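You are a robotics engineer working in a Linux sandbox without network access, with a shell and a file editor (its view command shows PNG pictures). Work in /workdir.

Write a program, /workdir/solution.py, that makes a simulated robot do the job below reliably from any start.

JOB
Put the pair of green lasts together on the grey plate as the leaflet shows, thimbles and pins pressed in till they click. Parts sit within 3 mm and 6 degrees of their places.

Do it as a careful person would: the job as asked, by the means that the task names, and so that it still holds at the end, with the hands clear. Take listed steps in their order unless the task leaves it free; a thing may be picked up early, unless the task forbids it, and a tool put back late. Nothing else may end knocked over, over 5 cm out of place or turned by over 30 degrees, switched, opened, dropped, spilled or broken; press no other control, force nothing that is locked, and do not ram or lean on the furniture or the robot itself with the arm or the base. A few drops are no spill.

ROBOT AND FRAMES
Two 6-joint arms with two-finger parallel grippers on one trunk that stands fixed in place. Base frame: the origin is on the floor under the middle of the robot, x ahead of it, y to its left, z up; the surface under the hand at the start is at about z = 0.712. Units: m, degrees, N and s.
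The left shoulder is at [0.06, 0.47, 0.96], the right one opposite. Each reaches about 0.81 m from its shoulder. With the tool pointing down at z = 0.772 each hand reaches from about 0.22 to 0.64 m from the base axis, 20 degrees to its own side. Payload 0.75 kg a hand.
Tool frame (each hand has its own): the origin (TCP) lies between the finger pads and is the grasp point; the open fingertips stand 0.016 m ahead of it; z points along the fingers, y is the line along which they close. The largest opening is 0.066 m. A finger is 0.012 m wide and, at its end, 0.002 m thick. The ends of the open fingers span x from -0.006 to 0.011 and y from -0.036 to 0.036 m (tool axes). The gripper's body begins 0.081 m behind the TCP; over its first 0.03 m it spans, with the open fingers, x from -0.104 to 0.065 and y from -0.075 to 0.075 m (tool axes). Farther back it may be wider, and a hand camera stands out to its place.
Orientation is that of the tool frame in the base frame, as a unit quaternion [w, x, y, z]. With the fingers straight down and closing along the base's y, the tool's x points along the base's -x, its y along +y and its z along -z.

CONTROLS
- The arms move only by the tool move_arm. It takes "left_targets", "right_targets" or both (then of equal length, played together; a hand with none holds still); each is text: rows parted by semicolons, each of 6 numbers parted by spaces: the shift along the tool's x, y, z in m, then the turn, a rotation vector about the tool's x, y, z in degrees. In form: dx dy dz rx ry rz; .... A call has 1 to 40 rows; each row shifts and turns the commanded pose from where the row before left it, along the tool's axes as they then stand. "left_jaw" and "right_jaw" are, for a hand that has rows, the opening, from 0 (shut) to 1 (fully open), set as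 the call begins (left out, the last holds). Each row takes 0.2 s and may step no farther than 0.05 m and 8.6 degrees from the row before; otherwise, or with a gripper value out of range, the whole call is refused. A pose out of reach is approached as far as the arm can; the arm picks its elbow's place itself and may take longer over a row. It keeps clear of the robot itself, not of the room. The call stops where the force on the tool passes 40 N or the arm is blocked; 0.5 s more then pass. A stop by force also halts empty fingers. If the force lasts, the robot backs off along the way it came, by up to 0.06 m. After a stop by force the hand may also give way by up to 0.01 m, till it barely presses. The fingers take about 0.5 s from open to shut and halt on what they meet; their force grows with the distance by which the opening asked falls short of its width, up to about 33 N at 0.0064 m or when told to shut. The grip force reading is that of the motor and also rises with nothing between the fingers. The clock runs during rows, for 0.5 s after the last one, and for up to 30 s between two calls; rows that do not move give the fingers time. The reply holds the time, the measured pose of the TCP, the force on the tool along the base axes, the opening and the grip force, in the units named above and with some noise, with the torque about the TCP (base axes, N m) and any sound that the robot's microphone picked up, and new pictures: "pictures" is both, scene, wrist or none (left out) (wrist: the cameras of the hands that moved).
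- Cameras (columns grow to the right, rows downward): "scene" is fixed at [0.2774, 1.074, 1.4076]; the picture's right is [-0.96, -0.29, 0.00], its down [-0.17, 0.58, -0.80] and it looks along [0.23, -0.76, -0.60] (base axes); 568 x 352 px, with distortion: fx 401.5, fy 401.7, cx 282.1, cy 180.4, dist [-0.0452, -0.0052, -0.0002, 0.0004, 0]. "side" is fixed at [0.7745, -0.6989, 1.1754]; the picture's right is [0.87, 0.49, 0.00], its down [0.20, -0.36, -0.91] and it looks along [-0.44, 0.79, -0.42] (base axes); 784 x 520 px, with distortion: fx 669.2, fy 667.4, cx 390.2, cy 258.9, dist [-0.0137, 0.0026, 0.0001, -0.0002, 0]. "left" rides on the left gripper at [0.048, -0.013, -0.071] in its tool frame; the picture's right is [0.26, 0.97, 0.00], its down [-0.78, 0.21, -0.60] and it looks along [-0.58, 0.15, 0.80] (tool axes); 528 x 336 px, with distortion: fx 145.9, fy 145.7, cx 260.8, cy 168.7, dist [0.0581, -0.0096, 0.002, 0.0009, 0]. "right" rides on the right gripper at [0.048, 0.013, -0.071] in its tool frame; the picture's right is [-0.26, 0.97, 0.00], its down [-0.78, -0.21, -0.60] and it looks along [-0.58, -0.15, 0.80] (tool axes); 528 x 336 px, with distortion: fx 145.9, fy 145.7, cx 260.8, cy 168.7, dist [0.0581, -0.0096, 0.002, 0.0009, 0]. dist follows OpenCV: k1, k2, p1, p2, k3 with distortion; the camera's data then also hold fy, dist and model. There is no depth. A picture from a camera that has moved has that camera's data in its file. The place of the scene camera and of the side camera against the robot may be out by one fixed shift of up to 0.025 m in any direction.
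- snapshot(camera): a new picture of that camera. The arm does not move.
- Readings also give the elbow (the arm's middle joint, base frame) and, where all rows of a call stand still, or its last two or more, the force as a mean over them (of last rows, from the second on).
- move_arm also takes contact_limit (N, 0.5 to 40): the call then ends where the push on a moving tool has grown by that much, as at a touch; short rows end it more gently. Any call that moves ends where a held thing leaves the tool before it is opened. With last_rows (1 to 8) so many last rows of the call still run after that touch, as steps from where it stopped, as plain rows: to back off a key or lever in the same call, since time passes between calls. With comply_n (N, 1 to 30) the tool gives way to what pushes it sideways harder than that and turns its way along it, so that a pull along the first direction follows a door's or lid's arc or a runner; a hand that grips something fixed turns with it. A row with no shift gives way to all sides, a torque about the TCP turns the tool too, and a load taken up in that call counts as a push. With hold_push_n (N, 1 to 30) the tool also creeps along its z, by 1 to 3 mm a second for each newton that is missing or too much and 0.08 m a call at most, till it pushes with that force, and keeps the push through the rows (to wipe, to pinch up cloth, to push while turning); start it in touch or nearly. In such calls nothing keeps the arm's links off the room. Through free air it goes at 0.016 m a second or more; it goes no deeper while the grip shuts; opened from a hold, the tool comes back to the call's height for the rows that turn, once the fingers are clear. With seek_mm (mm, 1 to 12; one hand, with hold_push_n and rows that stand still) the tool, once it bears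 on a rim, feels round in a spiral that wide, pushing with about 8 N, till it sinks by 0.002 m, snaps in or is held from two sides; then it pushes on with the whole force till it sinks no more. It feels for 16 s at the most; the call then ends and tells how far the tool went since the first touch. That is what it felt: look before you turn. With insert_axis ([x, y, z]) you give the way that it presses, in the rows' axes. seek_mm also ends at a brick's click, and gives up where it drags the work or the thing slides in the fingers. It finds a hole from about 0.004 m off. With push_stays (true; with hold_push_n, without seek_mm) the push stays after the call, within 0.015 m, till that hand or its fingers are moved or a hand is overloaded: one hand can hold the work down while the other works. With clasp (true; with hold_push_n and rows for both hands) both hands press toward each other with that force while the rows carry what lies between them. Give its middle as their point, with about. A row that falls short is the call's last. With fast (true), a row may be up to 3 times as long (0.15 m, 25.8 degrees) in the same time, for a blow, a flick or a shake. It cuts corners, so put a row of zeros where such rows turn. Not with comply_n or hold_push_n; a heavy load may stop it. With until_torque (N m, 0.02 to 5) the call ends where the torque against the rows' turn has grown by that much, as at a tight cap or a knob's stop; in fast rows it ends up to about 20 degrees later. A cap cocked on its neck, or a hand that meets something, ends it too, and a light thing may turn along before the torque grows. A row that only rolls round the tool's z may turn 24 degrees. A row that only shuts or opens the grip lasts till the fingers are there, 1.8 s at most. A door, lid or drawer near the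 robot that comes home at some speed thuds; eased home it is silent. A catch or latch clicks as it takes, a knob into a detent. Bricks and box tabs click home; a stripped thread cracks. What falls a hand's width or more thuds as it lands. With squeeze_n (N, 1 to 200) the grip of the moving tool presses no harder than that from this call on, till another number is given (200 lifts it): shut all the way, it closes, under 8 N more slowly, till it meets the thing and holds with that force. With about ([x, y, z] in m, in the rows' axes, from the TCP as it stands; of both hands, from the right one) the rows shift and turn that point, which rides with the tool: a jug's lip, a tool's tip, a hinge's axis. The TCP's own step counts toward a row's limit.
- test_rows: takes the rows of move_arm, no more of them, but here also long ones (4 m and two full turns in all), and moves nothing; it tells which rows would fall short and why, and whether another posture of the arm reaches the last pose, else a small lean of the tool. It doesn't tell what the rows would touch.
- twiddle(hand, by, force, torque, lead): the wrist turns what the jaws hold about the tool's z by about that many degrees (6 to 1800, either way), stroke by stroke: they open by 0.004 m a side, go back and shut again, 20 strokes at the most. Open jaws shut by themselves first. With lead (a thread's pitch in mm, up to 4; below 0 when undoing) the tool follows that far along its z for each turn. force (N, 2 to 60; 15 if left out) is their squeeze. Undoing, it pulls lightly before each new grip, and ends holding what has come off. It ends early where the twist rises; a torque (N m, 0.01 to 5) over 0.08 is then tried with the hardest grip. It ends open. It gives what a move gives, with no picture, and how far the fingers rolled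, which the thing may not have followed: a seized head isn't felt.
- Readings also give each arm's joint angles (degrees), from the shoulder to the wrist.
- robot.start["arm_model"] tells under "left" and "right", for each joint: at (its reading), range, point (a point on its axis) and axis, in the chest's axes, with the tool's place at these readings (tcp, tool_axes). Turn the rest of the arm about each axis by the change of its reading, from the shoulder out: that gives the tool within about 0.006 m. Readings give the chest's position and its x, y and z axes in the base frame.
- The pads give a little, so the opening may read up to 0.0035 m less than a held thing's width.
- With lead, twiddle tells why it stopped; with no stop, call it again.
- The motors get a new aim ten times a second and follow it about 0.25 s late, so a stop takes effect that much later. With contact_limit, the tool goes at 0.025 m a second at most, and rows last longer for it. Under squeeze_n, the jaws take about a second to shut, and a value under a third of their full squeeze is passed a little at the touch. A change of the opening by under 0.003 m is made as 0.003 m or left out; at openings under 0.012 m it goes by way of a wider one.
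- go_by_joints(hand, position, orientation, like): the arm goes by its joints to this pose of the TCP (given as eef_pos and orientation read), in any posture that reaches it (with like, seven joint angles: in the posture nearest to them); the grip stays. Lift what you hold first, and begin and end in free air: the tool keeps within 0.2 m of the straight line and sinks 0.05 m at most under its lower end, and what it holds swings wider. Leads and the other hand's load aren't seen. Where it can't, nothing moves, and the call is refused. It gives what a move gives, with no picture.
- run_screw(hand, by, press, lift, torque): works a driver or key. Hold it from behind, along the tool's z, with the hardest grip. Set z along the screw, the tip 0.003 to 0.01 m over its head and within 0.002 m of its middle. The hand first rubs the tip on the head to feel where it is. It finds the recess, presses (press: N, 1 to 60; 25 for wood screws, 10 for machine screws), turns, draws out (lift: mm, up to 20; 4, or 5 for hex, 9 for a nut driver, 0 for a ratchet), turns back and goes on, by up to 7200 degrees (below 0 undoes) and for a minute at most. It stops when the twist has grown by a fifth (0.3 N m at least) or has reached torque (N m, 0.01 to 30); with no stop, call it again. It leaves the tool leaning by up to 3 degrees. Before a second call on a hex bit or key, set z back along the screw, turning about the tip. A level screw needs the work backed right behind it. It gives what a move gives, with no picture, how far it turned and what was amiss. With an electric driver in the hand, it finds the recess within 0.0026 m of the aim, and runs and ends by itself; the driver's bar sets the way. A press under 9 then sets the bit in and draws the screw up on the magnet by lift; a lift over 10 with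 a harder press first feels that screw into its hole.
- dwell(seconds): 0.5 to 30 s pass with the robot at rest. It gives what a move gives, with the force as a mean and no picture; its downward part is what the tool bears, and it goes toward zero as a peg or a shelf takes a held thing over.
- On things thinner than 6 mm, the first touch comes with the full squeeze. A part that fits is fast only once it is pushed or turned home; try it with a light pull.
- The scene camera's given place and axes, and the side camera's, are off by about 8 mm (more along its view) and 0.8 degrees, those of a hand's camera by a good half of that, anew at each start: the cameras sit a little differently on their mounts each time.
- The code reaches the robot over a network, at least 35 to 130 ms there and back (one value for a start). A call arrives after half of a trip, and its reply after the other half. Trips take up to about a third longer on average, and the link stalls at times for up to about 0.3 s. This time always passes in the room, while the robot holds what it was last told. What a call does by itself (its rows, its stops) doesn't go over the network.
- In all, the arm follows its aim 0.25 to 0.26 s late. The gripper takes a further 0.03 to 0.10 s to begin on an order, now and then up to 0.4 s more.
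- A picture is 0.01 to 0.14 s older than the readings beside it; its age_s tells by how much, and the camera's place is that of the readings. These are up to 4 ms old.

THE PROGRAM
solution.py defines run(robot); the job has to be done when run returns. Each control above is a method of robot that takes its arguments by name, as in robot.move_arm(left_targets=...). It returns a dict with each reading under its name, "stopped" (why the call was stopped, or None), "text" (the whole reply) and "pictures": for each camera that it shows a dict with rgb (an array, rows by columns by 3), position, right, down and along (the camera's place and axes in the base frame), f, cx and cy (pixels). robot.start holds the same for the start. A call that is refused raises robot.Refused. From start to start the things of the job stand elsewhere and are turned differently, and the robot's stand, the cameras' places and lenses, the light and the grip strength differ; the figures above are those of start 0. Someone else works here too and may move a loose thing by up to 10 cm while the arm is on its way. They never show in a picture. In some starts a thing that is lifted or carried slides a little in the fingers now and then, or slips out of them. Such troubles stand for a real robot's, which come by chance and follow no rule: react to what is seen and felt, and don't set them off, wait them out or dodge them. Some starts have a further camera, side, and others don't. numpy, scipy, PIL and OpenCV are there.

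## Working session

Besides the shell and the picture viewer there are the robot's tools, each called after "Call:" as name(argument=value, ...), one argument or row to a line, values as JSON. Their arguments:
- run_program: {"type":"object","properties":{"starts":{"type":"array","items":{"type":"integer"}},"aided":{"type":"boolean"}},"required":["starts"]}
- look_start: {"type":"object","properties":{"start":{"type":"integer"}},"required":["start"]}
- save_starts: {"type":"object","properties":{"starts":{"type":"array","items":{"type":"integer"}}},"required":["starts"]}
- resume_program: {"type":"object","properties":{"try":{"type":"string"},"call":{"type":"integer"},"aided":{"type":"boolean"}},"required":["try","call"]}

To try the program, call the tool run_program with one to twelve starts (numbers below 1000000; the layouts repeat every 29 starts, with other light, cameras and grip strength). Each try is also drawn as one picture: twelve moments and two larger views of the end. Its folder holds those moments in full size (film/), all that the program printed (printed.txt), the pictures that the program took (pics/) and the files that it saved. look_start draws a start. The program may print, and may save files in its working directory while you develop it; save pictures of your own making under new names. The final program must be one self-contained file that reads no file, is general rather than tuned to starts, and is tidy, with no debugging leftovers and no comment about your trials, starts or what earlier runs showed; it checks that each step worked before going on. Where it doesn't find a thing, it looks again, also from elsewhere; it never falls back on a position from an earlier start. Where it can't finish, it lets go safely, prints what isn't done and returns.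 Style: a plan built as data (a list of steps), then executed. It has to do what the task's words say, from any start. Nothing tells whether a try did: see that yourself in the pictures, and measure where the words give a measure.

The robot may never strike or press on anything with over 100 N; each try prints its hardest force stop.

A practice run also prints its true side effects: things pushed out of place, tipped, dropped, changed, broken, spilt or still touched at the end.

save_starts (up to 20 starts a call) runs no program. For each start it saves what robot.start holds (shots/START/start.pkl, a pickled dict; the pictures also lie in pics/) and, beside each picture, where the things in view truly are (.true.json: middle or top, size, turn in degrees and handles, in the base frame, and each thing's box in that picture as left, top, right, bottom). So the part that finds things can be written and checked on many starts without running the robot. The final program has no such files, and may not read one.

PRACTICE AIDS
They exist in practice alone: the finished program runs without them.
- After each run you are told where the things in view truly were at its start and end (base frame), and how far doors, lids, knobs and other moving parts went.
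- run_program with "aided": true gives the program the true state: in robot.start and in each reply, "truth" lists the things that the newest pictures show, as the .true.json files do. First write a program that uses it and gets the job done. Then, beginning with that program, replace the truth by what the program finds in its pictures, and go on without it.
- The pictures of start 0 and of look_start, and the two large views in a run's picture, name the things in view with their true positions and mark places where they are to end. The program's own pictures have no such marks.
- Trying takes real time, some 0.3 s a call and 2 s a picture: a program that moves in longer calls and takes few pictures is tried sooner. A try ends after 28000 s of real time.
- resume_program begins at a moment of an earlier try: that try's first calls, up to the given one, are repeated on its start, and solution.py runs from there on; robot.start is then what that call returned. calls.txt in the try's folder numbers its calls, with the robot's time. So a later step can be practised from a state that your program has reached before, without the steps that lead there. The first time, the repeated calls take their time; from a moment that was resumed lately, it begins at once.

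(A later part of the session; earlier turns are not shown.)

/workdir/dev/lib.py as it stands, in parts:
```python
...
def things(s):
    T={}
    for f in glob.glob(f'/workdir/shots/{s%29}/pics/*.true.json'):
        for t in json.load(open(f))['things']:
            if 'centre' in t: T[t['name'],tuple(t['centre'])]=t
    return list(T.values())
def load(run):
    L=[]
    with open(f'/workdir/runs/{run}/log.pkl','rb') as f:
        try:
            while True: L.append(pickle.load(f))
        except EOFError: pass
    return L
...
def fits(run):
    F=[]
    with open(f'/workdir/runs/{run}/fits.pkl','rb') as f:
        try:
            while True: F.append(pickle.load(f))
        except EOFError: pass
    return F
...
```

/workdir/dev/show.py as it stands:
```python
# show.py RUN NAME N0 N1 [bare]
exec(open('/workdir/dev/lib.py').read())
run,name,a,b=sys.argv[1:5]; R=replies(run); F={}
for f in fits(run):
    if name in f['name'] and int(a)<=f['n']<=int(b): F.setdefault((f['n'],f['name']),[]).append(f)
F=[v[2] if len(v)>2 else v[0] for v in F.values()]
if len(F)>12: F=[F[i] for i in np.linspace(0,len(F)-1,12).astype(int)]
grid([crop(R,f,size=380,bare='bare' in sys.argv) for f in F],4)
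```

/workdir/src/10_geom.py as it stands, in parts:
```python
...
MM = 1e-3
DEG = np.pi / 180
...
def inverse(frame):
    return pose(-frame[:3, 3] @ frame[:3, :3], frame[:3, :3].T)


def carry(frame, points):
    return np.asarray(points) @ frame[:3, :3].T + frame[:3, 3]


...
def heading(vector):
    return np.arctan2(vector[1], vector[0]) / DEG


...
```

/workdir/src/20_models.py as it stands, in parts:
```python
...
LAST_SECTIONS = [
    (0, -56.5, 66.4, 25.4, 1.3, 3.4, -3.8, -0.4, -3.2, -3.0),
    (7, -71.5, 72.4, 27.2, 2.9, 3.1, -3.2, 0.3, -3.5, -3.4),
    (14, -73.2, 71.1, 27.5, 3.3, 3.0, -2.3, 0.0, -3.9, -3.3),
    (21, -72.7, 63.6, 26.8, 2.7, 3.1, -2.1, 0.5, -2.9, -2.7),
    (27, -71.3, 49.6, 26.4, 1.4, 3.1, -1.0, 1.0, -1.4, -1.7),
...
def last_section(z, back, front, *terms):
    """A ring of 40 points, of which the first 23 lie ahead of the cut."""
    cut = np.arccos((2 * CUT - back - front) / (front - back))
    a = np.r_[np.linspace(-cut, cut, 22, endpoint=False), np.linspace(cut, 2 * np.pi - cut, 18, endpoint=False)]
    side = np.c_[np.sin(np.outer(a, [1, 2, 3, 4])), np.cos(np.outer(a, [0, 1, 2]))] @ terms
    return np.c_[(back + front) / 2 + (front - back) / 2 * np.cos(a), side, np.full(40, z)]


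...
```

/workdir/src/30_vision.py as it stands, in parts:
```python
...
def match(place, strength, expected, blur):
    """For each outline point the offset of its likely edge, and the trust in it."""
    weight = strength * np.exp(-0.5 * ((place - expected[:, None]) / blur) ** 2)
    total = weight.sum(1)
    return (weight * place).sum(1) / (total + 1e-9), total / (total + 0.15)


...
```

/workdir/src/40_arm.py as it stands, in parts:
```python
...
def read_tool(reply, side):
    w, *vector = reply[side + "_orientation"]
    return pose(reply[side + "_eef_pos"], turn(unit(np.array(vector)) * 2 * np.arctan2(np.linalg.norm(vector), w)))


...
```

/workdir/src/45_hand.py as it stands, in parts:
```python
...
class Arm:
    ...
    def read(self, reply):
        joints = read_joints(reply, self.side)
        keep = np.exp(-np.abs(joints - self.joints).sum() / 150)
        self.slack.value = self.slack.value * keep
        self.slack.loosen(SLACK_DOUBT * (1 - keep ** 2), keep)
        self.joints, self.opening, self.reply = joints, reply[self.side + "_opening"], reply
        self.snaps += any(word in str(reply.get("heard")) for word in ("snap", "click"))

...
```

```bash
cd /workdir && cat dev/x1.py; cat tmp/calls.py; python3 tmp/calls.py 020_start86 518 545; python3 tmp/calls.py 020_start84 560 567; python3 tmp/calls.py 020_start76 716 722; python3 tmp/calls.py 020_start86 560 566
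```

```text
def run(robot):
    robot = Recorder(robot)
    try:
        b = restore(robot, STATE); thing = b.things['left block']; arm = b.arms['left']
        locate(b, thing)
        for x, z, sq in VARIANTS:
            gs = [Grasp((x, 1.2, z), 45, yaw, p, 0, abs(p) / 25, play=4, spare=11) for yaw in (0, 180) for p in (0, 10, -10)]
            st = {g: strain('left', shifted(thing.frame @ g.tool, UP * 0.004), g.hand, b.terrain(without=thing)) + g.cost for g in gs}
            grasp = min(st, key=st.get)
            goal = lambda h: shifted(thing.frame @ grasp.tool, UP * h)
            try:
                b.travel(arm, goal(0.02), grasp.opening, descend=False)
                for h in (0.03, 5 * MM):
                    require(sees(b, arm, thing, loose_doubt(5, 8)), 'unseen')
                    arm.approach(goal(h), grasp.pad)
                sees(b, arm, thing)
                arm.settle(goal(0), grasp.pad, 0.9 * MM, 0.6 * MM, 6)
                miss = arm.miss(goal(0), grasp.pad)[:3] / MM; f0 = arm.reply['left_ft_force'][2]
                arm.grip(0.048); arm.send([], 0, still=3, squeeze_n=sq); arm.send([], still=3)
                o1, g1, f1, z1 = arm.opening / MM, arm.reply['left_grip_force'], arm.reply['left_ft_force'][2], arm.miss(goal(0), grasp.pad)[2] / MM
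                tool = arm.tool
                try:
                    arm.rise(0.012); o2 = arm.opening / MM
                    arm.send([], still=10, pictures='wrist'); o3 = arm.opening / MM
                    t = truth_of(robot, thing)
                    say(f"x {x} z {z} sq {sq} pitch {gs.index(grasp)} miss {miss.round(1)} F {f0:.0f}>{f1:.0f} dz {-z1:.1f} g {g1:.0f} op {o1:.1f} {o2:.1f} {o3:.1f}  Tz {t['centre'][2]/MM:.0f} t{t['tilt']}", True)
                    if o3 > o1 - 3: arm.go_straight(shifted(tool, UP * 0.001))
                except Setback as e:
                    say(f"x {x} z {z} sq {sq} miss {miss.round(1)} F {f0:.0f}>{f1:.0f} g {g1:.0f} op {o1:.1f} LOST", True)
                arm.send([], 0.056, still=3, squeeze_n=200); arm.rise(0.03)
                thing.pose.loosen(loose_doubt(3, 4))
            except Setback as e:
                say(str(e), True); arm.grip(0.06); locate(b, thing)
    except Exception:
        say(traceback.format_exc(), True)
VARIANTS = [(-16, 2, 200), (-8, 2, 200), (-16, 4.5, 200), (-8, 4.5, 10), (-16, 2, 10), (-8, 4.5, 200), (-16, 0, 200), (-16, 20, 200), (-16, 20, 10), (-16,-1,10)] * 2
# calls.py RUN a b : per-call opening, grip force, z, force
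exec(open('/workdir/dev/lib.py').read())
run=sys.argv[1]; L=load(run)
for a,b in zip(sys.argv[2::2],sys.argv[3::2]):
  for name,kw,r in L[1:]:
    if int(a)<=r['n']<=int(b):
        s='left' if 'left_targets' in kw or kw.get('hand')=='left' else 'right'
        print(r['n'],s[0],f"t {r['time']:.1f} rows {kw.get(s+'_targets','').count(';')+1} jaw {kw.get(s+'_jaw',np.nan)*66:.1f} op {r[s+'_opening']*1e3:.1f} g {r[s+'_grip_force']:.1f}",np.round(np.array(r[s+'_eef_pos'])*1e3,1),np.round(r[s+'_ft_force']).astype(int),'P' if kw.get('pictures') else '',r.get('heard') or '',(r.get('stopped') or '')[:50])
  print()
518 r t 1012.2 rows 1 jaw nan op 56.4 g 0.1 [ 468.8 -208.3  737.1] [-6 -5  2] P  
519 r t 1013.3 rows 1 jaw nan op 56.4 g 0.0 [ 468.8 -207.7  731. ] [-7 -5  2]   
520 r t 1014.1 rows 1 jaw nan op 56.4 g 0.0 [ 467.3 -208.   731.3] [-7 -4  1]   
521 r t 1015.5 rows 3 jaw 47.0 op 47.4 g 0.0 [ 468.1 -207.8  731.3] [ 0 -1  1]   
522 r t 1016.9 rows 3 jaw 0.0 op 42.1 g 33.2 [ 468.1 -207.8  731.5] [-5 -4  5]   
523 r t 1017.7 rows 1 jaw nan op 42.1 g 33.0 [ 468.  -207.8  731.5] [-4 -3  5] P  
524 r t 1019.2 rows 4 jaw nan op 41.2 g 30.2 [ 468.7 -206.8  750.5] [ 8  4 -4]   
525 r t 1020.0 rows 1 jaw nan op 41.2 g 30.4 [ 468.6 -206.8  750.6] [ 8  4 -4] P  
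526 r t 1028.2 rows 36 jaw nan op 41.2 g 30.1 [484.6 -23.2 831.6] [-4 -5  1]   
527 r t 1029.0 rows 1 jaw nan op 41.2 g 30.4 [484.8 -23.2 831.7] [3 3 2] P  
528 r t 1030.6 rows 1 jaw nan op 41.2 g 30.0 [485.1 -24.3 831.4] [-10 -12  -1]   
529 r t 1032.7 rows 7 jaw nan op 41.2 g 30.1 [484.7 -24.2 794.8] [-4 -4  1]   
530 r t 1033.5 rows 1 jaw nan op 41.2 g 30.1 [484.3 -24.8 793.2] [-6 -6  1] P  
531 r t 1034.8 rows 1 jaw nan op 41.2 g 30.2 [485.5 -25.4 792.1] [2 3 2]   
532 r t 1035.6 rows 1 jaw nan op 41.2 g 30.1 [484.9 -26.  784.3] [5 5 0]   
533 r t 1036.4 rows 1 jaw nan op 41.2 g 30.1 [485.2 -26.2 783.8] [ 5  6 -1] P  
534 r t 1038.2 rows 1 jaw nan op 28.5 g 32.0 [484.9 -23.3 793.6] [6 7 9]   
535 r t 1039.1 rows 1 jaw nan op 28.1 g 31.0 [484.1 -23.6 794.5] [-6 -9  6]   
536 r t 1040.1 rows 1 jaw nan op 28.1 g 31.1 [484.2 -23.1 794.6] [ -8 -10   7]   
537 r t 1040.9 rows 1 jaw nan op 27.8 g 30.6 [484.2 -23.1 794.5] [10  8 13]   
538 r t 1041.9 rows 2 jaw nan op 27.8 g 30.5 [484.6 -22.8 794.5] [ 3  0 17]   
539 r t 1042.7 rows 1 jaw nan op 27.6 g 29.7 [484.5 -22.8 794.5] [-1 -3 19]   
540 r t 1043.5 rows 1 jaw nan op 27.6 g 29.6 [484.5 -22.8 794.5] [-3 -5 17] P  
541 r t 1046.0 rows 3 jaw 35.6 op 37.0 g 9.2 [480.5 -24.  784.5] [-1 -3 10]   
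542 r t 1048.0 rows 40 jaw nan op 34.3 g 0.1 [479.  -20.7 811.9] [6 7 0]   stopped in row 4 (right hand): the held thing left
543 r t 1056.7 rows 40 jaw nan op 34.3 g 0.0 [ 335.7 -304.2 1018.4] [5 4 1]   
544 r t 1059.0 rows 9 jaw nan op 34.3 g 0.0 [ 270.8 -356.6 1006.3] [5 1 2]   
545 r t 1059.9 rows 1 jaw nan op 34.3 g 0.1 [ 270.6 -360.  1001.7] [ 1 -1  2]   

560 l t 1066.4 rows 6 jaw nan op 56.1 g 0.1 [438.6  89.4 734.1] [-4  3  3]   
561 l t 1067.2 rows 1 jaw nan op 56.1 g 0.1 [438.6  89.5 733.7] [-5  3  4] P  
562 l t 1068.4 rows 1 jaw nan op 56.1 g 0.1 [438.8  89.6 728.8] [-4  2  3]   
563 l t 1069.7 rows 3 jaw 47.0 op 47.1 g 0.1 [439.1  89.6 728.9] [-2  3  4]   
564 l t 1071.5 rows 3 jaw 0.0 op 0.0 g 24.0 [440.7  89.7 729.5] [-2  3  4]   
565 l t 1073.7 rows 3 jaw 20.0 op 20.0 g 0.1 [440.3  90.1 729.2] [ 2 -1  1]   
566 l t 1082.1 rows 39 jaw nan op 20.0 g 0.1 [ 272.9  354.4 1000.4] [ 4 -3  0]   
567 l t 1082.9 rows 1 jaw nan op 20.0 g 0.0 [270.8 359.2 999.1] [ 0 -1  1]   

716 r t 1266.4 rows 1 jaw nan op 55.9 g 0.1 [437.3 -33.5 775.6] [-5 -7  2]   
717 r t 1267.2 rows 1 jaw nan op 55.9 g 0.1 [437.1 -33.1 776.4] [-5 -6  2]   
718 r t 1268.5 rows 3 jaw 47.0 op 46.9 g 0.0 [436.8 -32.8 776.1] [-8 -8  1]   
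719 r t 1269.9 rows 3 jaw 0.0 op 41.8 g 32.5 [437.2 -32.4 776.7] [-1 -2  3]   
720 r t 1270.6 rows 1 jaw nan op 41.8 g 32.2 [437.2 -32.4 776.7] [-1 -2  3] P  
721 r t 1273.7 rows 4 jaw nan op 0.0 g 25.0 [439.5 -30.5 809.9] [0 0 0]   stopped in row 4 (right hand): the held thing left
722 r t 1275.2 rows 3 jaw 20.0 op 20.0 g 0.1 [439.  -30.4 809.9] [-1 -2  0]   

560 r t 1100.2 rows 1 jaw nan op 55.9 g 0.0 [492.8 -30.1 780.5] [-5 -5  2]   
561 r t 1101.2 rows 1 jaw nan op 55.9 g 0.1 [493.1 -30.5 782.2] [-6 -8  2]   
562 r t 1102.7 rows 3 jaw 47.0 op 46.9 g 0.0 [493.6 -31.1 782.1] [-6 -8  2]   
563 r t 1104.1 rows 3 jaw 0.0 op 38.0 g 33.0 [494.1 -30.8 782.7] [-4 -6  5]   
564 r t 1104.9 rows 1 jaw nan op 38.0 g 33.3 [494.  -30.8 782.7] [-4 -5  5] P  
565 r t 1107.4 rows 4 jaw nan op 0.0 g 25.1 [493.4 -28.5 806.2] [4 3 1]   stopped in row 4 (right hand): the held thing left
566 r t 1108.8 rows 3 jaw 20.0 op 20.0 g 0.0 [492.7 -29.3 805.8] [-4 -6  0]   
```

```bash
cd /workdir && grep -h "^x " runs/01[89]*/notes.txt | cut -c1-150; cat > tmp/nrm.py <<'E'
exec(open('/workdir/dev/lib.py').read())
for s in LAST_SECTIONS[4:]:
    r=last_section(*s)[:23]
    L=r[11:][::-1]; R=r[:12]
    xs=[-22.7,-20,-16.5,-12,-8,-4,0]
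    print(s[0]-32.5,np.interp(xs,L[:,0],L[:,1]).round(1),np.interp(xs,R[:,0],R[:,1]).round(1))
E
python3 tmp/nrm.py; python3 - <<'E'
import json,glob
for t in json.load(open(glob.glob('/workdir/shots/0/pics/*scene.true.json')[0]))['things']:
    if 'block' in t['name'] or 'body' in t['name']: print(t)
E
```

```text
x -16 z 2 sq 200 pitch 1 miss [ 0.4  0.8 -0.5] F -2>0 dz 0.6 g 31 op 43.5 43.5 43.5  Tz 740 t0
x -8 z 2 sq 200 pitch 1 miss [-0.6  0.5 -0.3] F -5>0 dz 0.5 g 31 op 44.4 44.4 44.4  Tz 739 t0
x -16 z 4.5 sq 200 pitch 1 miss [ 0.7 -0.1  0.1] F -5>-0 dz 1.2 g 31 op 41.9 41.9 41.9  Tz 741 t1
x -8 z 4.5 sq 10 pitch 0 miss [-0.2  0.1 -0.1] F 2>3 dz 0.1 g 8 op 43.1 42.1 42.1  Tz 739 t3
x -16 z 2 sq 10 pitch 1 miss [ 0.1  0.4 -0.3] F -5>0 dz 0.3 g 8 op 44.2 44.2 44.2  Tz 739 t0
x -8 z 4.5 sq 200 pitch 0 miss [-1.1  1.1 -0.3] F 3>5 dz 0.2 g 31 op 42.1 29.5 29.5  Tz 727 t0
x -16 z 0 sq 200 pitch 1 miss [-1.   0.5 -1.4] F 16>23 dz 1.1 g 31 op 44.2 44.2 44.2  Tz 739 t1
x -16 z 20 sq 200 miss [ 0.3 -0.6 -0. ] F -4>-0 g 31 op 28.7 LOST
x -16 z -1 sq 10 pitch 1 miss [-2.4  0.5 -2.4] F 14>24 dz 2.0 g 9 op 45.2 44.9 44.9  Tz 743 t1
x -16 z 2 sq 200 pitch 1 miss [ 0.6 -0.1 -0.6] F 1>2 dz 0.3 g 30 op 43.5 43.5 43.5  Tz 744 t1
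x -8 z 2 sq 200 pitch 0 miss [-0.3  0.3 -0.3] F 2>3 dz -0.0 g 31 op 44.2 29.3 29.3  Tz 727 t0
x -16 z 4.5 sq 200 pitch 0 miss [-0.1 -0.1 -0.4] F 2>2 dz 0.5 g 31 op 41.9 41.9 41.9  Tz 743 t1
x -8 z 4.5 sq 10 miss [ 0.6 -0.5  0.9] F 2>3 g 8 op 44.2 LOST
x -16 z 2 sq 10 pitch 0 miss [-1.7  0.8 -0.5] F 4>2 dz 0.1 g 8 op 44.2 44.2 44.2  Tz 743 t1
x -8 z 4.5 sq 200 pitch 0 miss [-0.9  1.3 -0.1] F 3>9 dz 0.1 g 32 op 42.6 26.9 26.7  Tz 727 t0
x -16 z 0 sq 200 pitch 0 miss [-0.8  0.9 -0.6] F 4>9 dz 0.4 g 31 op 44.4 44.4 44.4  Tz 741 t0
x -16 z 20 sq 200 miss [-1.   1.8 -0. ] F 2>7 g 31 op 30.7 LOST
x -16 z 20 sq 10 miss [-0.4 -0.5  0.5] F 2>1 g 8 op 32.8 LOST
x -16 z -1 sq 10 pitch 0 miss [-1.5  0.3 -1.9] F 18>19 dz 1.6 g 8 op 45.4 44.9 44.9  Tz 742 t1
-5.5 [24.9 25.2 25.5 25.9 26.2 26.6 26.7] [-19.2 -19.5 -19.9 -20.5 -21.  -21.6 -22.1]
0.0 [24.9 24.9 25.  25.1 25.1 25.1 25. ] [-21.  -21.1 -21.2 -21.3 -21.5 -21.6 -21.7]
6.5 [22.6 22.6 22.5 22.3 22.1 21.9 21.5] [-20.4 -20.4 -20.3 -20.2 -20.  -19.8 -19.5]
14.5 [18.6 18.5 18.4 18.2 17.9 17.5 16.8] [-16.4 -16.3 -16.2 -16.1 -15.9 -15.5 -14.8]
22.5 [16.  15.9 15.8 15.6 15.3 14.6 13.3] [-13.6 -13.5 -13.5 -13.4 -13.1 -12.5 -11.4]
30.700000000000003 [13.2 13.2 13.  12.7 12.  10.8  8.2] [-11.1 -11.  -10.9 -10.6  -9.9  -8.7  -6.2]
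{'name': 'left last body', 'centre': [0.449, 0.161, 0.744], 'size': [0.145, 0.06, 0.063], 'yaw': 1.0, 'tilt': 0, 'foot_top_z': [0.712, 0.775], 'box': [286, 157, 336, 183]}
{'name': 'left instep block', 'centre': [0.445, 0.239, 0.727], 'size': [0.062, 0.047, 0.031], 'yaw': 3.0, 'tilt': 0, 'foot_top_z': [0.712, 0.743], 'box': [296, 183, 319, 198]}
{'name': 'right last body', 'centre': [0.422, -0.118, 0.744], 'size': [0.145, 0.06, 0.063], 'yaw': 1.0, 'tilt': 0, 'foot_top_z': [0.712, 0.775], 'box': [315, 113, 359, 135]}
{'name': 'right instep block', 'centre': [0.457, -0.199, 0.727], 'size': [0.062, 0.047, 0.031], 'yaw': 1.0, 'tilt': 0, 'foot_top_z': [0.712, 0.743], 'box': [324, 109, 342, 120]}
```

```bash
cd /workdir && cat > tmp/blk.py <<'E'
exec(open('/workdir/dev/lib.py').read())
import re
for run in sorted(sum((glob.glob(f'/workdir/runs/{p}*/log.pkl') for p in sys.argv[1:]),[])):
    run=run.split('/')[-2]; txt=open(f'/workdir/runs/{run}/notes.txt').read()
    ms=re.findall(r'== (left|right) block cost[^\n]*\n(?:[^\n]*heard[^\n]*\n)* *(\d+) at grasp +(\w)',txt)
    if not ms: continue
    L=load(run); R={r['n']:(kw,r) for _,kw,r in L[1:]}; F=fits(run)
    for side,n,a in ms:
        n=int(n); a='left' if a=='l' else 'right'
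        f=[f for f in F if f['name']==side+' block' and f['n']<=n][-1]
        tool=f['tool']@inverse(read_tool(R[f['n']][1],a))@read_tool(R[n][1],a)
        T=inverse(f['frame'])@tool
        c=carry(T,np.array([[-0.77,0,16.45],[8.92,0,16.45]])*MM)/MM; c=c[c[:,2].argsort()]
        ops=[]
        for k in range(n+2,n+60):
            if k not in R: break
            kw,r=R[k]
            if kw.get(a+'_jaw',0)>0: break
            ops.append(r[a+'_opening']/MM)
        print(run[-2:],side[0],a[0],n,'corners',c[:,[0,2]].round(1).ravel(),'lean x %.0f y %.0f yaw %.0f'%(np.arcsin(T[0,2])/DEG,np.arcsin(T[1,2])/DEG,(heading(T[:3,1])+180)%180-90),'g %.0f'%R[n+2][1][a+'_grip_force'],np.round([ops[0],ops[min(3,len(ops)-1)],ops[-1]],1),'LOST'*int(ops[-1]<36))
E
OMP_NUM_THREADS=1 python3 tmp/blk.py 017 020
```

```text
60 l l 530 corners [ -2.4   3.5 -12.1   3.5] lean x -0 y 0 yaw 0 g 31 [43.3 24.9 24.9] LOST
60 l l 552 corners [-12.2   4.5  -2.6   4.5] lean x 0 y 0 yaw 0 g 31 [42.6  0.   0. ] LOST
60 l l 586 corners [-11.8   3.9  -2.1   3.9] lean x 0 y 0 yaw 0 g 31 [42.8  0.   0. ] LOST
60 l l 622 corners [ -4.8   4.8 -14.5   4.8] lean x -0 y 1 yaw 0 g 30 [41.7 24.6 24.6] LOST
60 l l 654 corners [-11.8   4.2  -2.1   4.3] lean x 0 y 0 yaw -0 g 30 [40.7 37.2 37.2] 
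60 l l 676 corners [-13.4   5.   -3.7   5. ] lean x 0 y 0 yaw 0 g 31 [41.4  0.   0. ] LOST
60 l l 709 corners [-12.9   4.9  -3.2   4.9] lean x 0 y 0 yaw 0 g 31 [42.7 40.5  0. ] LOST
62 l l 383 corners [ -2.9   3.7 -12.5   5.4] lean x -10 y -0 yaw 0 g 32 [42.8  0.   0. ] LOST
62 l l 413 corners [ -4.    4.2 -13.5   5.9] lean x -10 y -0 yaw 1 g 33 [43.5  0.   0. ] LOST
62 l l 449 corners [ -3.8   2.4 -12.9   5.7] lean x -20 y -0 yaw 0 g 33 [43.5 43.5 43.5] 
62 r r 499 corners [-12.6   4.9  -2.9   4.9] lean x 0 y 0 yaw 0 g 33 [42.1  0.   0. ] LOST
62 r r 529 corners [-12.4   3.6  -2.7   3.6] lean x 0 y 0 yaw -0 g 33 [43. 43. 31.] LOST
63 l l 485 corners [-12.5   2.4  -3.4   5.8] lean x 20 y 0 yaw 0 g 23 [43.4 43.4 41.7] 
63 r r 540 corners [ -3.5   4.7 -13.2   4.7] lean x -0 y -0 yaw -0 g 23 [43.3 43.3 43.1] 
64 l l 415 corners [-13.5   3.7  -3.8   3.7] lean x 0 y 0 yaw 1 g 28 [42.8 42.8 42.5] 
64 r r 467 corners [ -2.9   3.9 -12.6   3.9] lean x -0 y -0 yaw -0 g 27 [43.1 43.1 43.1] 
66 l l 445 corners [ -4.3   5.5 -13.9   5.5] lean x -0 y -0 yaw 0 g 33 [42.5 42.2 41.8] 
66 r r 501 corners [-13.7   3.3  -4.1   5. ] lean x 10 y -0 yaw -0 g 33 [42.5 42.5 42.2] 
67 l l 393 corners [-12.4   4.5  -2.7   4.5] lean x 0 y 0 yaw 0 g 33 [41.8 41.2 41.2] 
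67 l l 439 corners [ -3.3   3.6 -13.    3.7] lean x -1 y 0 yaw 2 g 33 [40.9 40.9 40.6] 
67 r r 497 corners [-12.8   3.7  -3.3   5.4] lean x 10 y -0 yaw -0 g 33 [42.3 42.3 42. ] 
68 l l 509 corners [ -2.3   3.6 -12.    3.6] lean x -0 y 0 yaw 0 g 34 [43.2 40.8  0. ] LOST
72 l l 612 corners [-13.2   3.6  -3.5   3.6] lean x 0 y -0 yaw -0 g 25 [43.4 43.4  0. ] LOST
72 l l 645 corners [ -2.5   4.7 -12.2   4.7] lean x -0 y 0 yaw -0 g 24 [42.  42.  41.7] 
72 r r 703 corners [-12.5   5.3  -2.8   5.3] lean x 0 y -0 yaw -0 g 25 [42.3 42.3 42. ] 
73 l l 464 corners [ -3.6   5.1 -13.3   5.2] lean x -0 y -0 yaw 0 g 25 [42.  42.  41.8] 
73 r r 507 corners [-12.5   3.9  -3.    5.6] lean x 10 y -0 yaw -0 g 24 [42.6 42.6 42.4] 
73 r l 542 corners [-12.4   3.3  -2.8   5. ] lean x 10 y 0 yaw -0 g 25 [42.2 42.2 42. ] 
74 l l 441 corners [-11.7   2.  -21.4   2. ] lean x -0 y 0 yaw 0 g 31 [43.2 43.2 43.2] 
74 r r 495 corners [-11.2   1.1 -20.8   2. ] lean x -5 y 0 yaw -1 g 31 [44.3 44.3 44.3] 
75 l l 594 corners [-11.9   1.6 -21.4   3.3] lean x -11 y -0 yaw 0 g 33 [44.1 44.1 44. ] 
75 r r 642 corners [-12.    2.6 -21.7   2.6] lean x -0 y 0 yaw -0 g 33 [43.5 43.5 43.5] 
75 r l 683 corners [-21.    2.1 -11.7   4.6] lean x 15 y -0 yaw -0 g 33 [38. 38. 38.] 
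76 l l 654 corners [-20.2   1.8 -12.3   7.3] lean x 35 y 0 yaw 0 g 33 [42.  42.  41.8] 
76 l r 717 corners [-20.4   2.  -10.7   2.1] lean x 0 y -0 yaw 1 g 32 [41.8  0.   0. ] LOST
77 l l 637 corners [-12.6   1.3 -22.1   3.2] lean x -11 y 0 yaw 0 g 28 [44.4 44.2 44.1] 
79 l l 575 corners [-21.7   2.4 -12.2   4.1] lean x 10 y 0 yaw 0 g 32 [42.5 42.5 42.5] 
79 r r 626 corners [-22.1   2.2 -12.4   3.1] lean x 5 y 0 yaw -0 g 33 [42.5 42.2 42.2] 
80 l l 434 corners [-20.9   1.3 -11.5   3.9] lean x 15 y 0 yaw 0 g 33 [42.7 42.7 42.6] 
80 r r 477 corners [-12.5   3.3 -21.5   6.7] lean x -21 y -4 yaw 1 g 33 [43.3 43.3 43.3] 
81 l l 531 corners [-22.3   2.3 -12.7   3.9] lean x 10 y 0 yaw 0 g 29 [43.  42.9 43.2] 
81 r r 594 corners [-21.3   2.4 -11.7   3.3] lean x 5 y -0 yaw -0 g 29 [42.9 42.9 42.8] 
82 l l 553 corners [-21.9   1.8 -12.3   3.5] lean x 10 y 0 yaw 0 g 26 [42.7 42.7 42.7] 
82 r r 603 corners [-21.7   3.2 -12.    3.2] lean x 0 y -0 yaw -0 g 26 [43. 43. 43.] 
84 l l 533 corners [-21.3   2.2 -11.6   2.2] lean x 0 y 0 yaw 0 g 33 [43.1 43.1 43.1] 
84 l l 562 corners [-19.9   0.8 -12.5   7. ] lean x 40 y -0 yaw -1 g 24 [0. 0. 0.] LOST
86 l l 472 corners [-21.8   2.2 -12.3   3.8] lean x 10 y -0 yaw 0 g 33 [42.1 41.6 41.9] 
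86 r r 520 corners [-21.1   2.9 -11.6   4.6] lean x 10 y 4 yaw 1 g 33 [42.1 41.2 27.6] LOST
86 r r 561 corners [-20.8   3.4 -12.    7.4] lean x 25 y -4 yaw -1 g 33 [38.  0.  0.] LOST
```

```bash
cd /workdir && python3 dev/show.py 020_start76 "left block" 668 704
```

```text
(no output)
```

View /workdir/tmp/g.png

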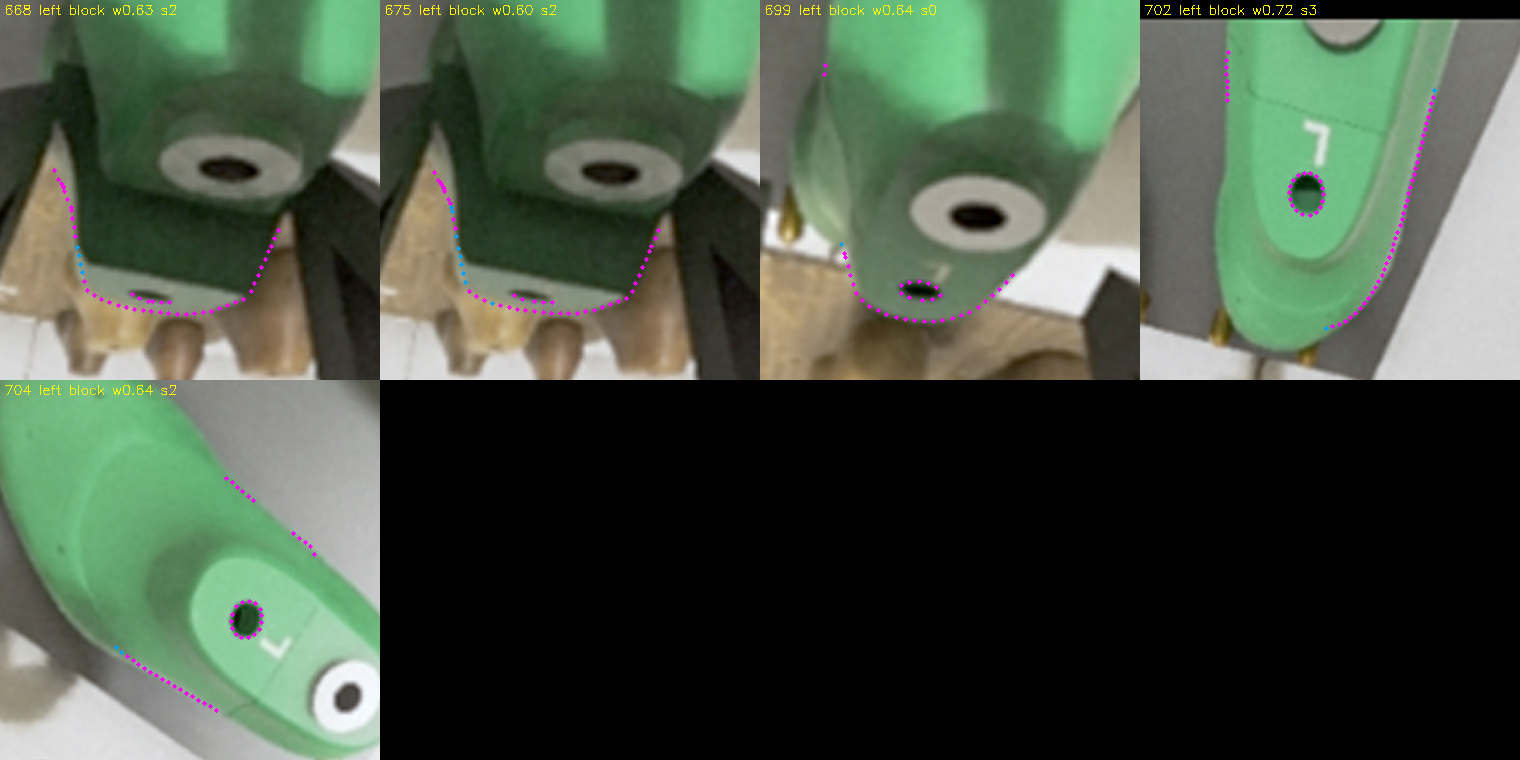

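```bash
cd /workdir && cat tmp/pl.py tmp/tr.py; python3 - <<'E'
exec(open('/workdir/dev/lib.py').read())
for s in (83,76):
    print(s,[(t['name'],t['centre'][:2],t['yaw']) for t in things(s) if 'thimble' in t['name'] or 'pairing' in t['name']])
E
grep -n "thimble" runs/020_start76/notes.txt | head -8 | cut -c1-150; python3 dev/show.py 020_start76 "left thimble" 355 395
```

```text
exec(open('/workdir/dev/lib.py').read())
class Fake:
    def __init__(s): s.start=pickle.load(open('/workdir/shots/0/start.pkl','rb'))
def setup(s):
    b=Bench(Fake()); T=things(s); g=lambda n:sorted([t for t in T if t['name']==n],key=lambda t:-t['centre'][1])
    for a in b.arms.values(): a.joints=joints_for(a.side,a.home); a.parked=True
    def put(name,t,dyaw=0):
        th=b.things[name]; f=flat(0,0,t['yaw']+dyaw)@(th.kind.lies if th.kind.stands is None else th.kind.stands); m=carry(f,th.kind.middle); th.put(shifted(f,np.r_[np.array(t['centre'][:2])-m[:2],0]),spread(1,1)); b.clear(th)
    put('plate',g('pairing plate')[0],90); put('tie',g('pair tie')[0]); b.things['rest'].put(b.things['tie'].frame@inverse(TIE.stands),spread(1,1))
    P=g('brass pin'); c=np.mean([p['centre'] for p in P],0); put('rack',dict(centre=c,yaw=heading(np.array(P[0]['centre'])-P[1]['centre'])))
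    for k,side in enumerate(SIGN):
        put(side+' body',g(side+' last body')[0]); put(side+' block',g(side+' instep block')[0]); put(side+' heel plate',g('heel plate')[k]); put(side+' thimble',g('steel thimble')[k],180*(s//29%2)); put(side+' pin',P[k])
    return b
def helper(b,arm,g,th,seat):
    tool=stance(arm.side,th.kind,shifted(seat.frame(b),UP*seat.release),g.tool,g.hand,b.terrain(without=th),seat.entry-seat.release+0.02)[1]
    arm.joints=joints_for(arm.side,shifted(tool,UP*(seat.entry-seat.release+0.006)),0); arm.opening=g.width; out=[]
    if arm.joints is None: arm.joints=joints_for(arm.side,arm.home); return '?'
    b.drive=lambda h,t,o:out.append(t); known=th.known; th.known=False
    target=carry(seat.frame(b),seat.tip)+UP*(seat.entry+0.011); t0=time.time(); b.assist(arm,target); th.known=known
    y=arm.tool[:3,1]; arm.joints=joints_for(arm.side,arm.home)
    if not out: return 'NONE'
    z=out[0][:3,2]; return f'{np.linalg.norm(carry(out[0],b.other(arm).mount.value[:3,3])-target)*100:.0f}/{angle(z,-UP):.0f}/{abs(z@y):.1f}'
if __name__=='__main__':
  for s in map(int,sys.argv[1:]):
    try: b=setup(s)
    except Exception as e: print(s,'no data',e); continue
    o=[]; H=[]; t0=time.time()
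    for name in [f'{h} {n}' for n in('heel plate','body','thimble','block','pin') for h in SIGN]+['tie']:
        th=b.things[name]; w=''
        try:
          for leg in range(3):
            arm,g,seat=choose(b,th,SEATS[name]); w+=f'{arm.side[0].upper()}{th.cost:.1f}'; th.put(seat.frame(b),spread(1,1))
            if seat is SEATS[name]: break
            w+='>'
          h=helper(b,arm,g,th,seat)
          if th.kind is PIN or h in('NONE','?'): H.append(name[0]+name.split()[-1][:2]+':'+h)
          for touches in TUCKS*(th.kind is HEEL)+([PRESSES[th.kind]] if th.kind in PRESSES else []):
            try: a,t,_=choose_touch(b,th,th.frame,touches); w+=f' touch{angle(t.tool[:3,2],-UP):.0f}'*bool(angle(t.tool[:3,2],-UP)>15)
            except Setback: w+=' FAILtouch'
        except Setback:
          ter=b.terrain(without=th); ch=list(itertools.product(SIGN,GRASPS[th.kind])); S=SEATS[name]
          st=ways(th.kind,th.frame,ter,ch); en=ways(th.kind,shifted(S.frame(b),UP*S.release),ter,ch)
          w+=f'FAIL(at {th.middle[:2]} yaw {heading(th.frame[:,2 if th.kind is THIMBLE else 0]):.0f} starts {len(st)} ends {len(en)})'; th.put(SEATS[name].frame(b),spread(1,1))
        if 'F' in w or '>' in w or 't' in w or getattr(th,'cost',0)>3.5: o.append(name[0]+name.split()[-1][:2]+' '+w)
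    print(s,f'{time.time()-t0:.0f}s',' '.join(o),'|',' '.join(H),flush=True)
exec(open('/workdir/dev/lib.py').read())
run,name,a,b=sys.argv[1:5]
for nm,kw,r in load(run)[1:]:
    if int(a)<=r['n']<=int(b):
        s='left' if 'left_targets' in kw or kw.get('hand')=='left' else 'right'
        T=[t for t in (r.get('truth') or []) if name in t['name'] and 'centre' in t]
        print(r['n'],s[0],f"t {r['time']:.1f} op {r[s+'_opening']*1e3:.1f}",np.round(np.array(r[s+'_eef_pos'])*1e3),r.get('heard') or '',(r.get('stopped') or '')[:20],[(np.round(np.array(t['centre'])*1e3).astype(int).tolist(),t['yaw'],t['tilt']) for t in T])
83 [('steel thimble', [0.328, -0.038], -113.0), ('steel thimble', [0.555, -0.113], 146.0), ('pairing plate', [0.454, 0.07], -90.0)]
76 [('steel thimble', [0.34, -0.358], -91.0), ('steel thimble', [0.573, -0.449], 180.0), ('pairing plate', [0.454, -0.08], -90.0)]
47:     inspect left thimble mark 0.31 at [547. 237. 719.]
48:     inspect left thimble mark 0.43 at [601. 141. 719.]
49:     inspect left thimble mark 0.42 at [478. 302. 719.]
50:     inspect left thimble mark 0.57 at [ 339. -376.  719.]
51: 365 == left thimble cost 3.8 seat r op 66.0 F [ 0 -1  3]  T [ 341 -358  719] y-91 t86 est [ 339.  -375.8  718.7] y-3 t85
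72:!!!! the left thimble does not go in
75:     inspect left thimble mark 0.74 at [ 337. -373.  720.]
76: 530 == left thimble cost 1.2 seat r op 66.0 F [1 0 3]  T [ 347 -370  719] y-106 t86 est [ 337.3 -372.8  719.8] y179 t85
```

View /workdir/tmp/g.png

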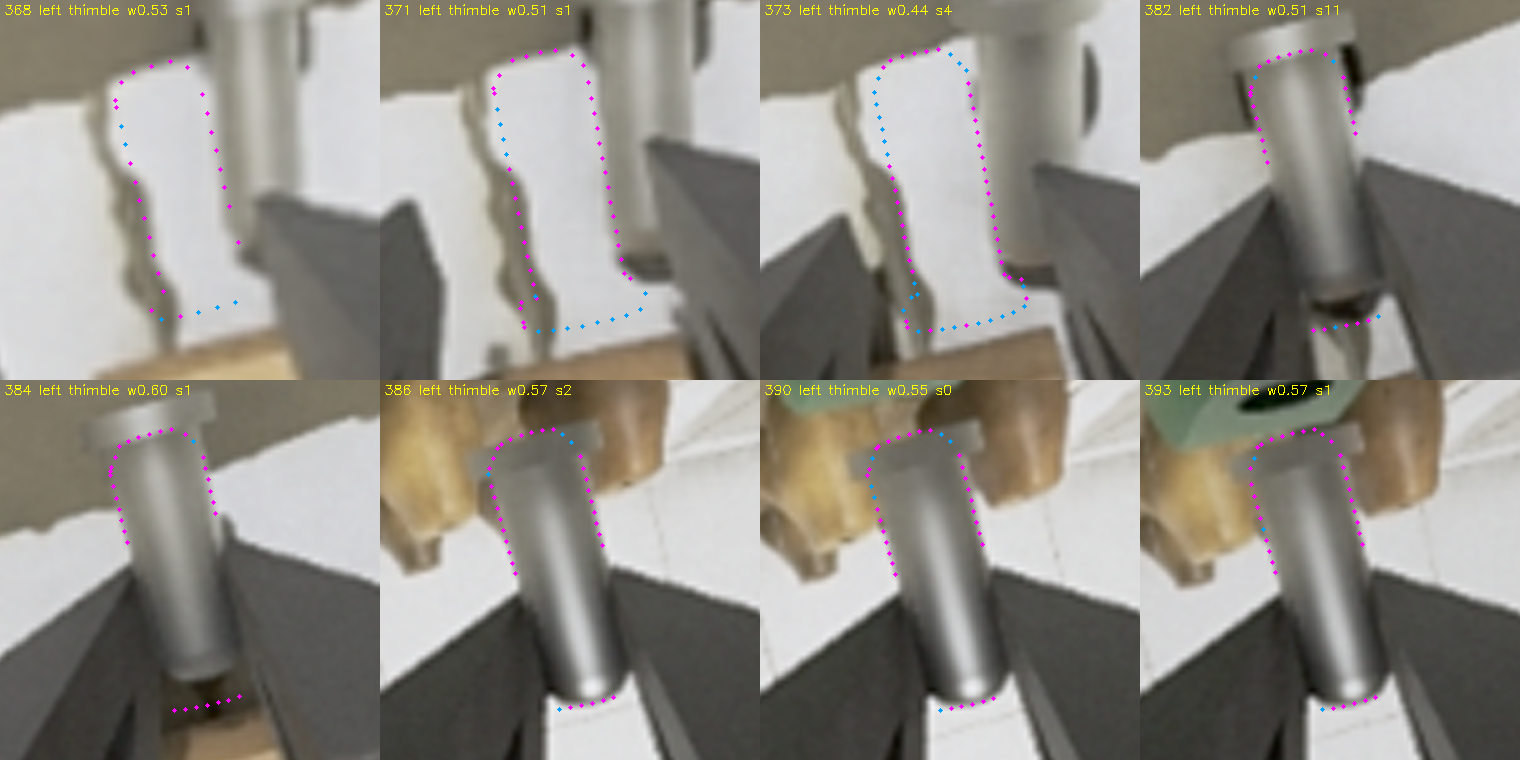

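```bash
cd /workdir && cat > tmp/marks.py <<'E'
exec(open('/workdir/dev/lib.py').read())
import re,collections
TRUE = {'heel plate': 'heel plate', 'body': 'last body', 'thimble': 'steel thimble', 'block': 'instep block', 'pin': 'brass pin', 'tie': 'pair tie'}
out=collections.defaultdict(list)
for run in sorted(sum((glob.glob(f'/workdir/runs/{p}*/log.pkl') for p in sys.argv[1:]),[])):
    run=run.split('/')[-2]; L=load(run); n=0; seen=set()
    for line_ in open(f'/workdir/runs/{run}/notes.txt'):
        m=re.match(r' *(\d+) |saved \d+ (\d+)',line_)
        if m: n=int(m[1] or m[2])
        m=re.match(r' *inspect (.*) mark (\S+) at \[(.*)\]',line_)
        if not m: continue
        key=next(k for k in TRUE if m[1].endswith(k)); p=np.array(m[3].split(),float)*MM
        P=np.array([t['centre'] for _,_,r in L[max(n,1):n+60] for t in (r.get('truth') or []) if t['name'].endswith(TRUE[key]) and 'centre' in t] or [[9,9,9]])
        d=np.linalg.norm(P[:,:2]-p[:2],axis=1).min(); k=(key,tuple((p[:2]/0.015).round()))
        if k in seen: continue
        seen.add(k); out[key,bool(d<(0.013 if key in('heel plate','thimble','pin') else 0.025))].append((float(m[2]),run[-2:]))
for k in sorted(out):
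    v=sorted(out[k],reverse=not k[1]); print(k,len(v),' '.join(f'{a:.2f}({b})' for a,b in v[:9]),'med',np.median([a for a,_ in v]))
E
OMP_NUM_THREADS=1 python3 tmp/marks.py 017 020; grep -c inspect runs/020*/notes.txt | tr '\n' ' ' | sed 's/runs.020_start//g; s/.notes.txt//g'
```

```text
('block', False) 1 0.61(76) med 0.61
('block', True) 24 0.25(84) 0.59(76) 0.66(77) 0.74(76) 0.74(77) 0.74(79) 0.75(81) 0.75(84) 0.75(86) med 0.77
('body', True) 22 0.68(82) 0.69(79) 0.71(74) 0.71(84) 0.72(75) 0.72(76) 0.72(80) 0.72(81) 0.73(75) med 0.73
('heel plate', False) 15 0.53(78) 0.50(78) 0.46(78) 0.44(78) 0.43(78) 0.42(78) 0.42(78) 0.42(78) 0.41(78) med 0.42
('heel plate', True) 26 0.56(77) 0.61(74) 0.63(75) 0.63(78) 0.64(86) 0.66(77) 0.66(79) 0.67(80) 0.67(84) med 0.7
('pin', True) 12 0.70(74) 0.71(74) 0.71(82) 0.72(81) 0.72(82) 0.73(80) 0.73(81) 0.74(75) 0.74(75) med 0.73
('thimble', False) 14 0.71(84) 0.57(76) 0.46(82) 0.44(81) 0.44(79) 0.43(76) 0.42(79) 0.42(76) 0.41(82) med 0.42
('thimble', True) 25 0.58(86) 0.65(83) 0.67(76) 0.67(77) 0.69(77) 0.69(80) 0.70(84) 0.70(84) 0.73(75) med 0.74
('tie', True) 6 0.72(79) 0.76(81) 0.79(74) 0.79(75) 0.79(80) 0.79(82) med 0.79
74:11 75:16 76:20 77:18 78:39 79:15 80:11 81:14 82:14 83:14 84:17 86:11 
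```

```bash
cd /workdir && grep -n -A1 "inspect .*thimble" runs/020_start84/notes.txt runs/020_start86/notes.txt runs/020_start79/notes.txt runs/020_start81/notes.txt runs/020_start82/notes.txt | grep -v "^--" | cut -c12-170; ls tmp/*.py dev/*.py; ls shots | wc -l
```

```text
art84/notes.txt:46:     inspect left thimble mark 0.70 at [ 611. -242.  719.]
art84/notes.txt-47- 323 == left thimble cost 4.1 relay r op 66.0 F [3 1 3]  T [ 603 -251  719] y-131 t86 est [ 610.8 -242.2  718.7] y-31 t85
art84/notes.txt:52:     inspect left thimble mark 0.70 at [ 392. -103.  718.]
art84/notes.txt-53- 362 == left thimble cost 0.3 seat r op 66.0 F [1 1 2]  T [ 385 -108  719] y49 t86 est [ 392.  -102.7  718.3] y72 t85
art84/notes.txt:64:     inspect right thimble mark 0.71 at [ 508. -442.  719.]
art84/notes.txt-65- 438 == right thimble cost 2.8 seat r op 66.0 F [3 0 2]  T [ 497 -449  719] y-87 t86 est [ 507.5 -441.6  718.7] y176 t85
art86/notes.txt:47:     inspect left thimble mark 0.58 at [ 539. -353.  719.]
art86/notes.txt-48- 327 == left thimble cost 2.1 seat r op 66.0 F [-2 -1  4]  T [ 537 -350  719] y-174 t86 est [ 539.  -353.4  718.7] y106 t85
art86/notes.txt:50:     inspect left thimble mark 0.58 at [ 539. -354.  719.]
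art86/notes.txt-51- 342 == left thimble cost 2.7 seat r op 66.0 F [-3  0  2]  T [ 537 -350  719] y-174 t86 est [ 539.5 -354.1  718.7] y-76 t85
art86/notes.txt:62:     inspect right thimble mark 0.76 at [ 456. -362.  719.]
art86/notes.txt-63- 407 == right thimble cost 1.0 seat r op 66.0 F [2 0 2]  T [ 458 -360  719] y-113 t86 est [ 456.4 -361.9  718.7] y-15 t85
art79/notes.txt:47:     inspect left thimble mark 0.08 at [ 460. -142.  719.]
art79/notes.txt:48:     inspect left thimble mark 0.44 at [ 589. -209.  719.]
art79/notes.txt:49:     inspect left thimble mark 0.42 at [558. -35. 719.]
art79/notes.txt:50:     inspect left thimble mark 0.78 at [ 518. -349.  719.]
art79/notes.txt-51- 386 == left thimble cost 4.1 relay r op 65.9 F [-2 -2  2]  T [ 521 -342  719] y-83 t86 est [ 518.3 -348.8  718.7] y15 t85
art79/notes.txt:56:     inspect left thimble mark 0.77 at [ 384. -116.  721.]
art79/notes.txt-57- 430 == left thimble cost 0.5 seat r op 65.5 F [1 1 2]  T [ 386 -110  719] y-159 t86 est [ 383.8 -115.5  720.6] y6 t85
art79/notes.txt:68:     inspect right thimble mark 0.74 at [ 299. -410.  719.]
art79/notes.txt-69- 505 == right thimble cost 1.6 seat r op 65.9 F [ 1 -1  4]  T [ 303 -405  719] y-100 t86 est [ 299.3 -410.   718.7] y-2 t85
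art81/notes.txt:46:     inspect left thimble mark 0.44 at [505. 427. 719.]
art81/notes.txt:47:     inspect left thimble mark 0.17 at [603. 527. 719.]
art81/notes.txt:48:     inspect left thimble mark 0.41 at [439. 524. 719.]
art81/notes.txt:49:     inspect left thimble mark 0.77 at [ 326. -162.  719.]
art81/notes.txt-50- 405 == left thimble cost 0.7 seat r op 65.8 F [2 1 3]  T [ 327 -157  719] y-149 t86 est [ 326.1 -162.2  718.7] y112 t85
art81/notes.txt:61:     inspect right thimble mark 0.75 at [ 496. -166.  719.]
art81/notes.txt-62- 463 == right thimble cost 0.7 seat r op 66.0 F [3 2 2]  T [ 497 -160  719] y-79 t86 est [ 495.9 -166.   718.7] y-178 t85
art82/notes.txt:60:     inspect left thimble mark 0.77 at [ 307. -142.  719.]
art82/notes.txt-61- 390 == left thimble cost 1.4 seat r op 66.1 F [-1 -1  2]  T [ 301 -140  719] y133 t86 est [ 306.7 -142.3  718.7] y34 t85
art82/notes.txt:72:     inspect right thimble mark 0.41 at [ 256. -249.  719.]
art82/notes.txt:73:     inspect right thimble mark 0.19 at [ 390. -189.  719.]
art82/notes.txt:74:     inspect right thimble mark 0.46 at [ 205. -189.  719.]
art82/notes.txt:75:     inspect right thimble mark 0.73 at [478.  23. 719.]
art82/notes.txt-76- 494 == right thimble cost 1.2 seat l op 65.8 F [ 2 -2  2]  T [471  21 719] y-179 t86 est [478.1  23.2 718.7] y83 t85
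dev/base.py
dev/build.py
dev/cams.py
dev/data.py
dev/e1.py
dev/e2.py
dev/e3.py
dev/e4.py
dev/e5.py
dev/ed.py
dev/fit0.py
dev/lib.py
dev/lint.py
dev/m1.py
dev/m2.py
dev/mk.py
dev/mont.py
dev/note.py
dev/rec.py
dev/s1.py
dev/scan.py
dev/show.py
dev/state.py
dev/todo.py
dev/x1.py
tmp/aims.py
tmp/blk.py
tmp/calls.py
tmp/e1.py
tmp/e2.py
tmp/e3.py
tmp/e4.py
tmp/e5.py
tmp/exact.py
tmp/f1.py
tmp/finger.py
tmp/heel.py
tmp/k1.py
tmp/kin.py
tmp/last.py
tmp/lay.py
tmp/lay2.py
tmp/lay3.py
tmp/leant.py
tmp/ls.py
tmp/marks.py
tmp/nrm.py
tmp/p1.py
tmp/p2.py
tmp/p3.py
tmp/p4.py
tmp/pl.py
tmp/pl2.py
tmp/plate.py
tmp/plate2.py
tmp/r1.py
tmp/r2.py
tmp/r3.py
tmp/r4.py
tmp/r5.py
tmp/r6.py
tmp/r7.py
tmp/r8.py
tmp/r9.py
tmp/refit.py
tmp/small.py
tmp/st.py
tmp/st2.py
tmp/t.py
tmp/tap.py
tmp/tr.py
tmp/why.py
tmp/wr.py
29
```

```bash
cd /workdir && sed -n 47,56p runs/020_start86/notes.txt | cut -c1-170; python3 dev/show.py 020_start86 "left thimble" 315 362
```

```text
     inspect left thimble mark 0.58 at [ 539. -353.  719.]
 327 == left thimble cost 2.1 seat r op 66.0 F [-2 -1  4]  T [ 537 -350  719] y-174 t86 est [ 539.  -353.4  718.7] y106 t85
!!!! the left thimble is not where it was
     inspect left thimble mark 0.58 at [ 539. -354.  719.]
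 342 == left thimble cost 2.7 seat r op 66.0 F [-3  0  2]  T [ 537 -350  719] y-174 t86 est [ 539.5 -354.1  718.7] y-76 t85
 352 at grasp       r op 22.1 F [-4  0  2] d -0.7 -0.1 0.6 | -0.3 0.0 -0.1  T [ 537 -350  719] y-174 t86 est [ 535.7 -352.4  718.8] y-75 t85
 357 lifted         r op 9.7 F [ 7  2 -4] d -0.7 -0.0 -0.7 | -0.1 -0.3 -0.2  T [ 540 -350  739] y-174 t86 est [ 538.2 -352.4  739.6] y-74 t86
 366 hover [1]      r op 9.7 F [-4 -6  3] d -0.7 0.1 -1.5 | -0.2 -0.1 0.1  T [465  62 808] y-127 t1 est [463.3  61.2 808.8] y30 t0
 374 down           r op 9.7 F [-2 -6  4] d 0.6 -0.2 0.7 | -0.0 -0.2 -0.2  T [463  62 794] y-127 t1 est [461.8  61.5 794.2] y31 t0
 377 measured [1]   r op 19.8 F [ 4  6 -5] d -0.3 -0.2 -0.2 | 0.6 -2.2 0.0  T [464  61 775] y-128 t0 est [462.5  61.5 774.7] y30 t2
```

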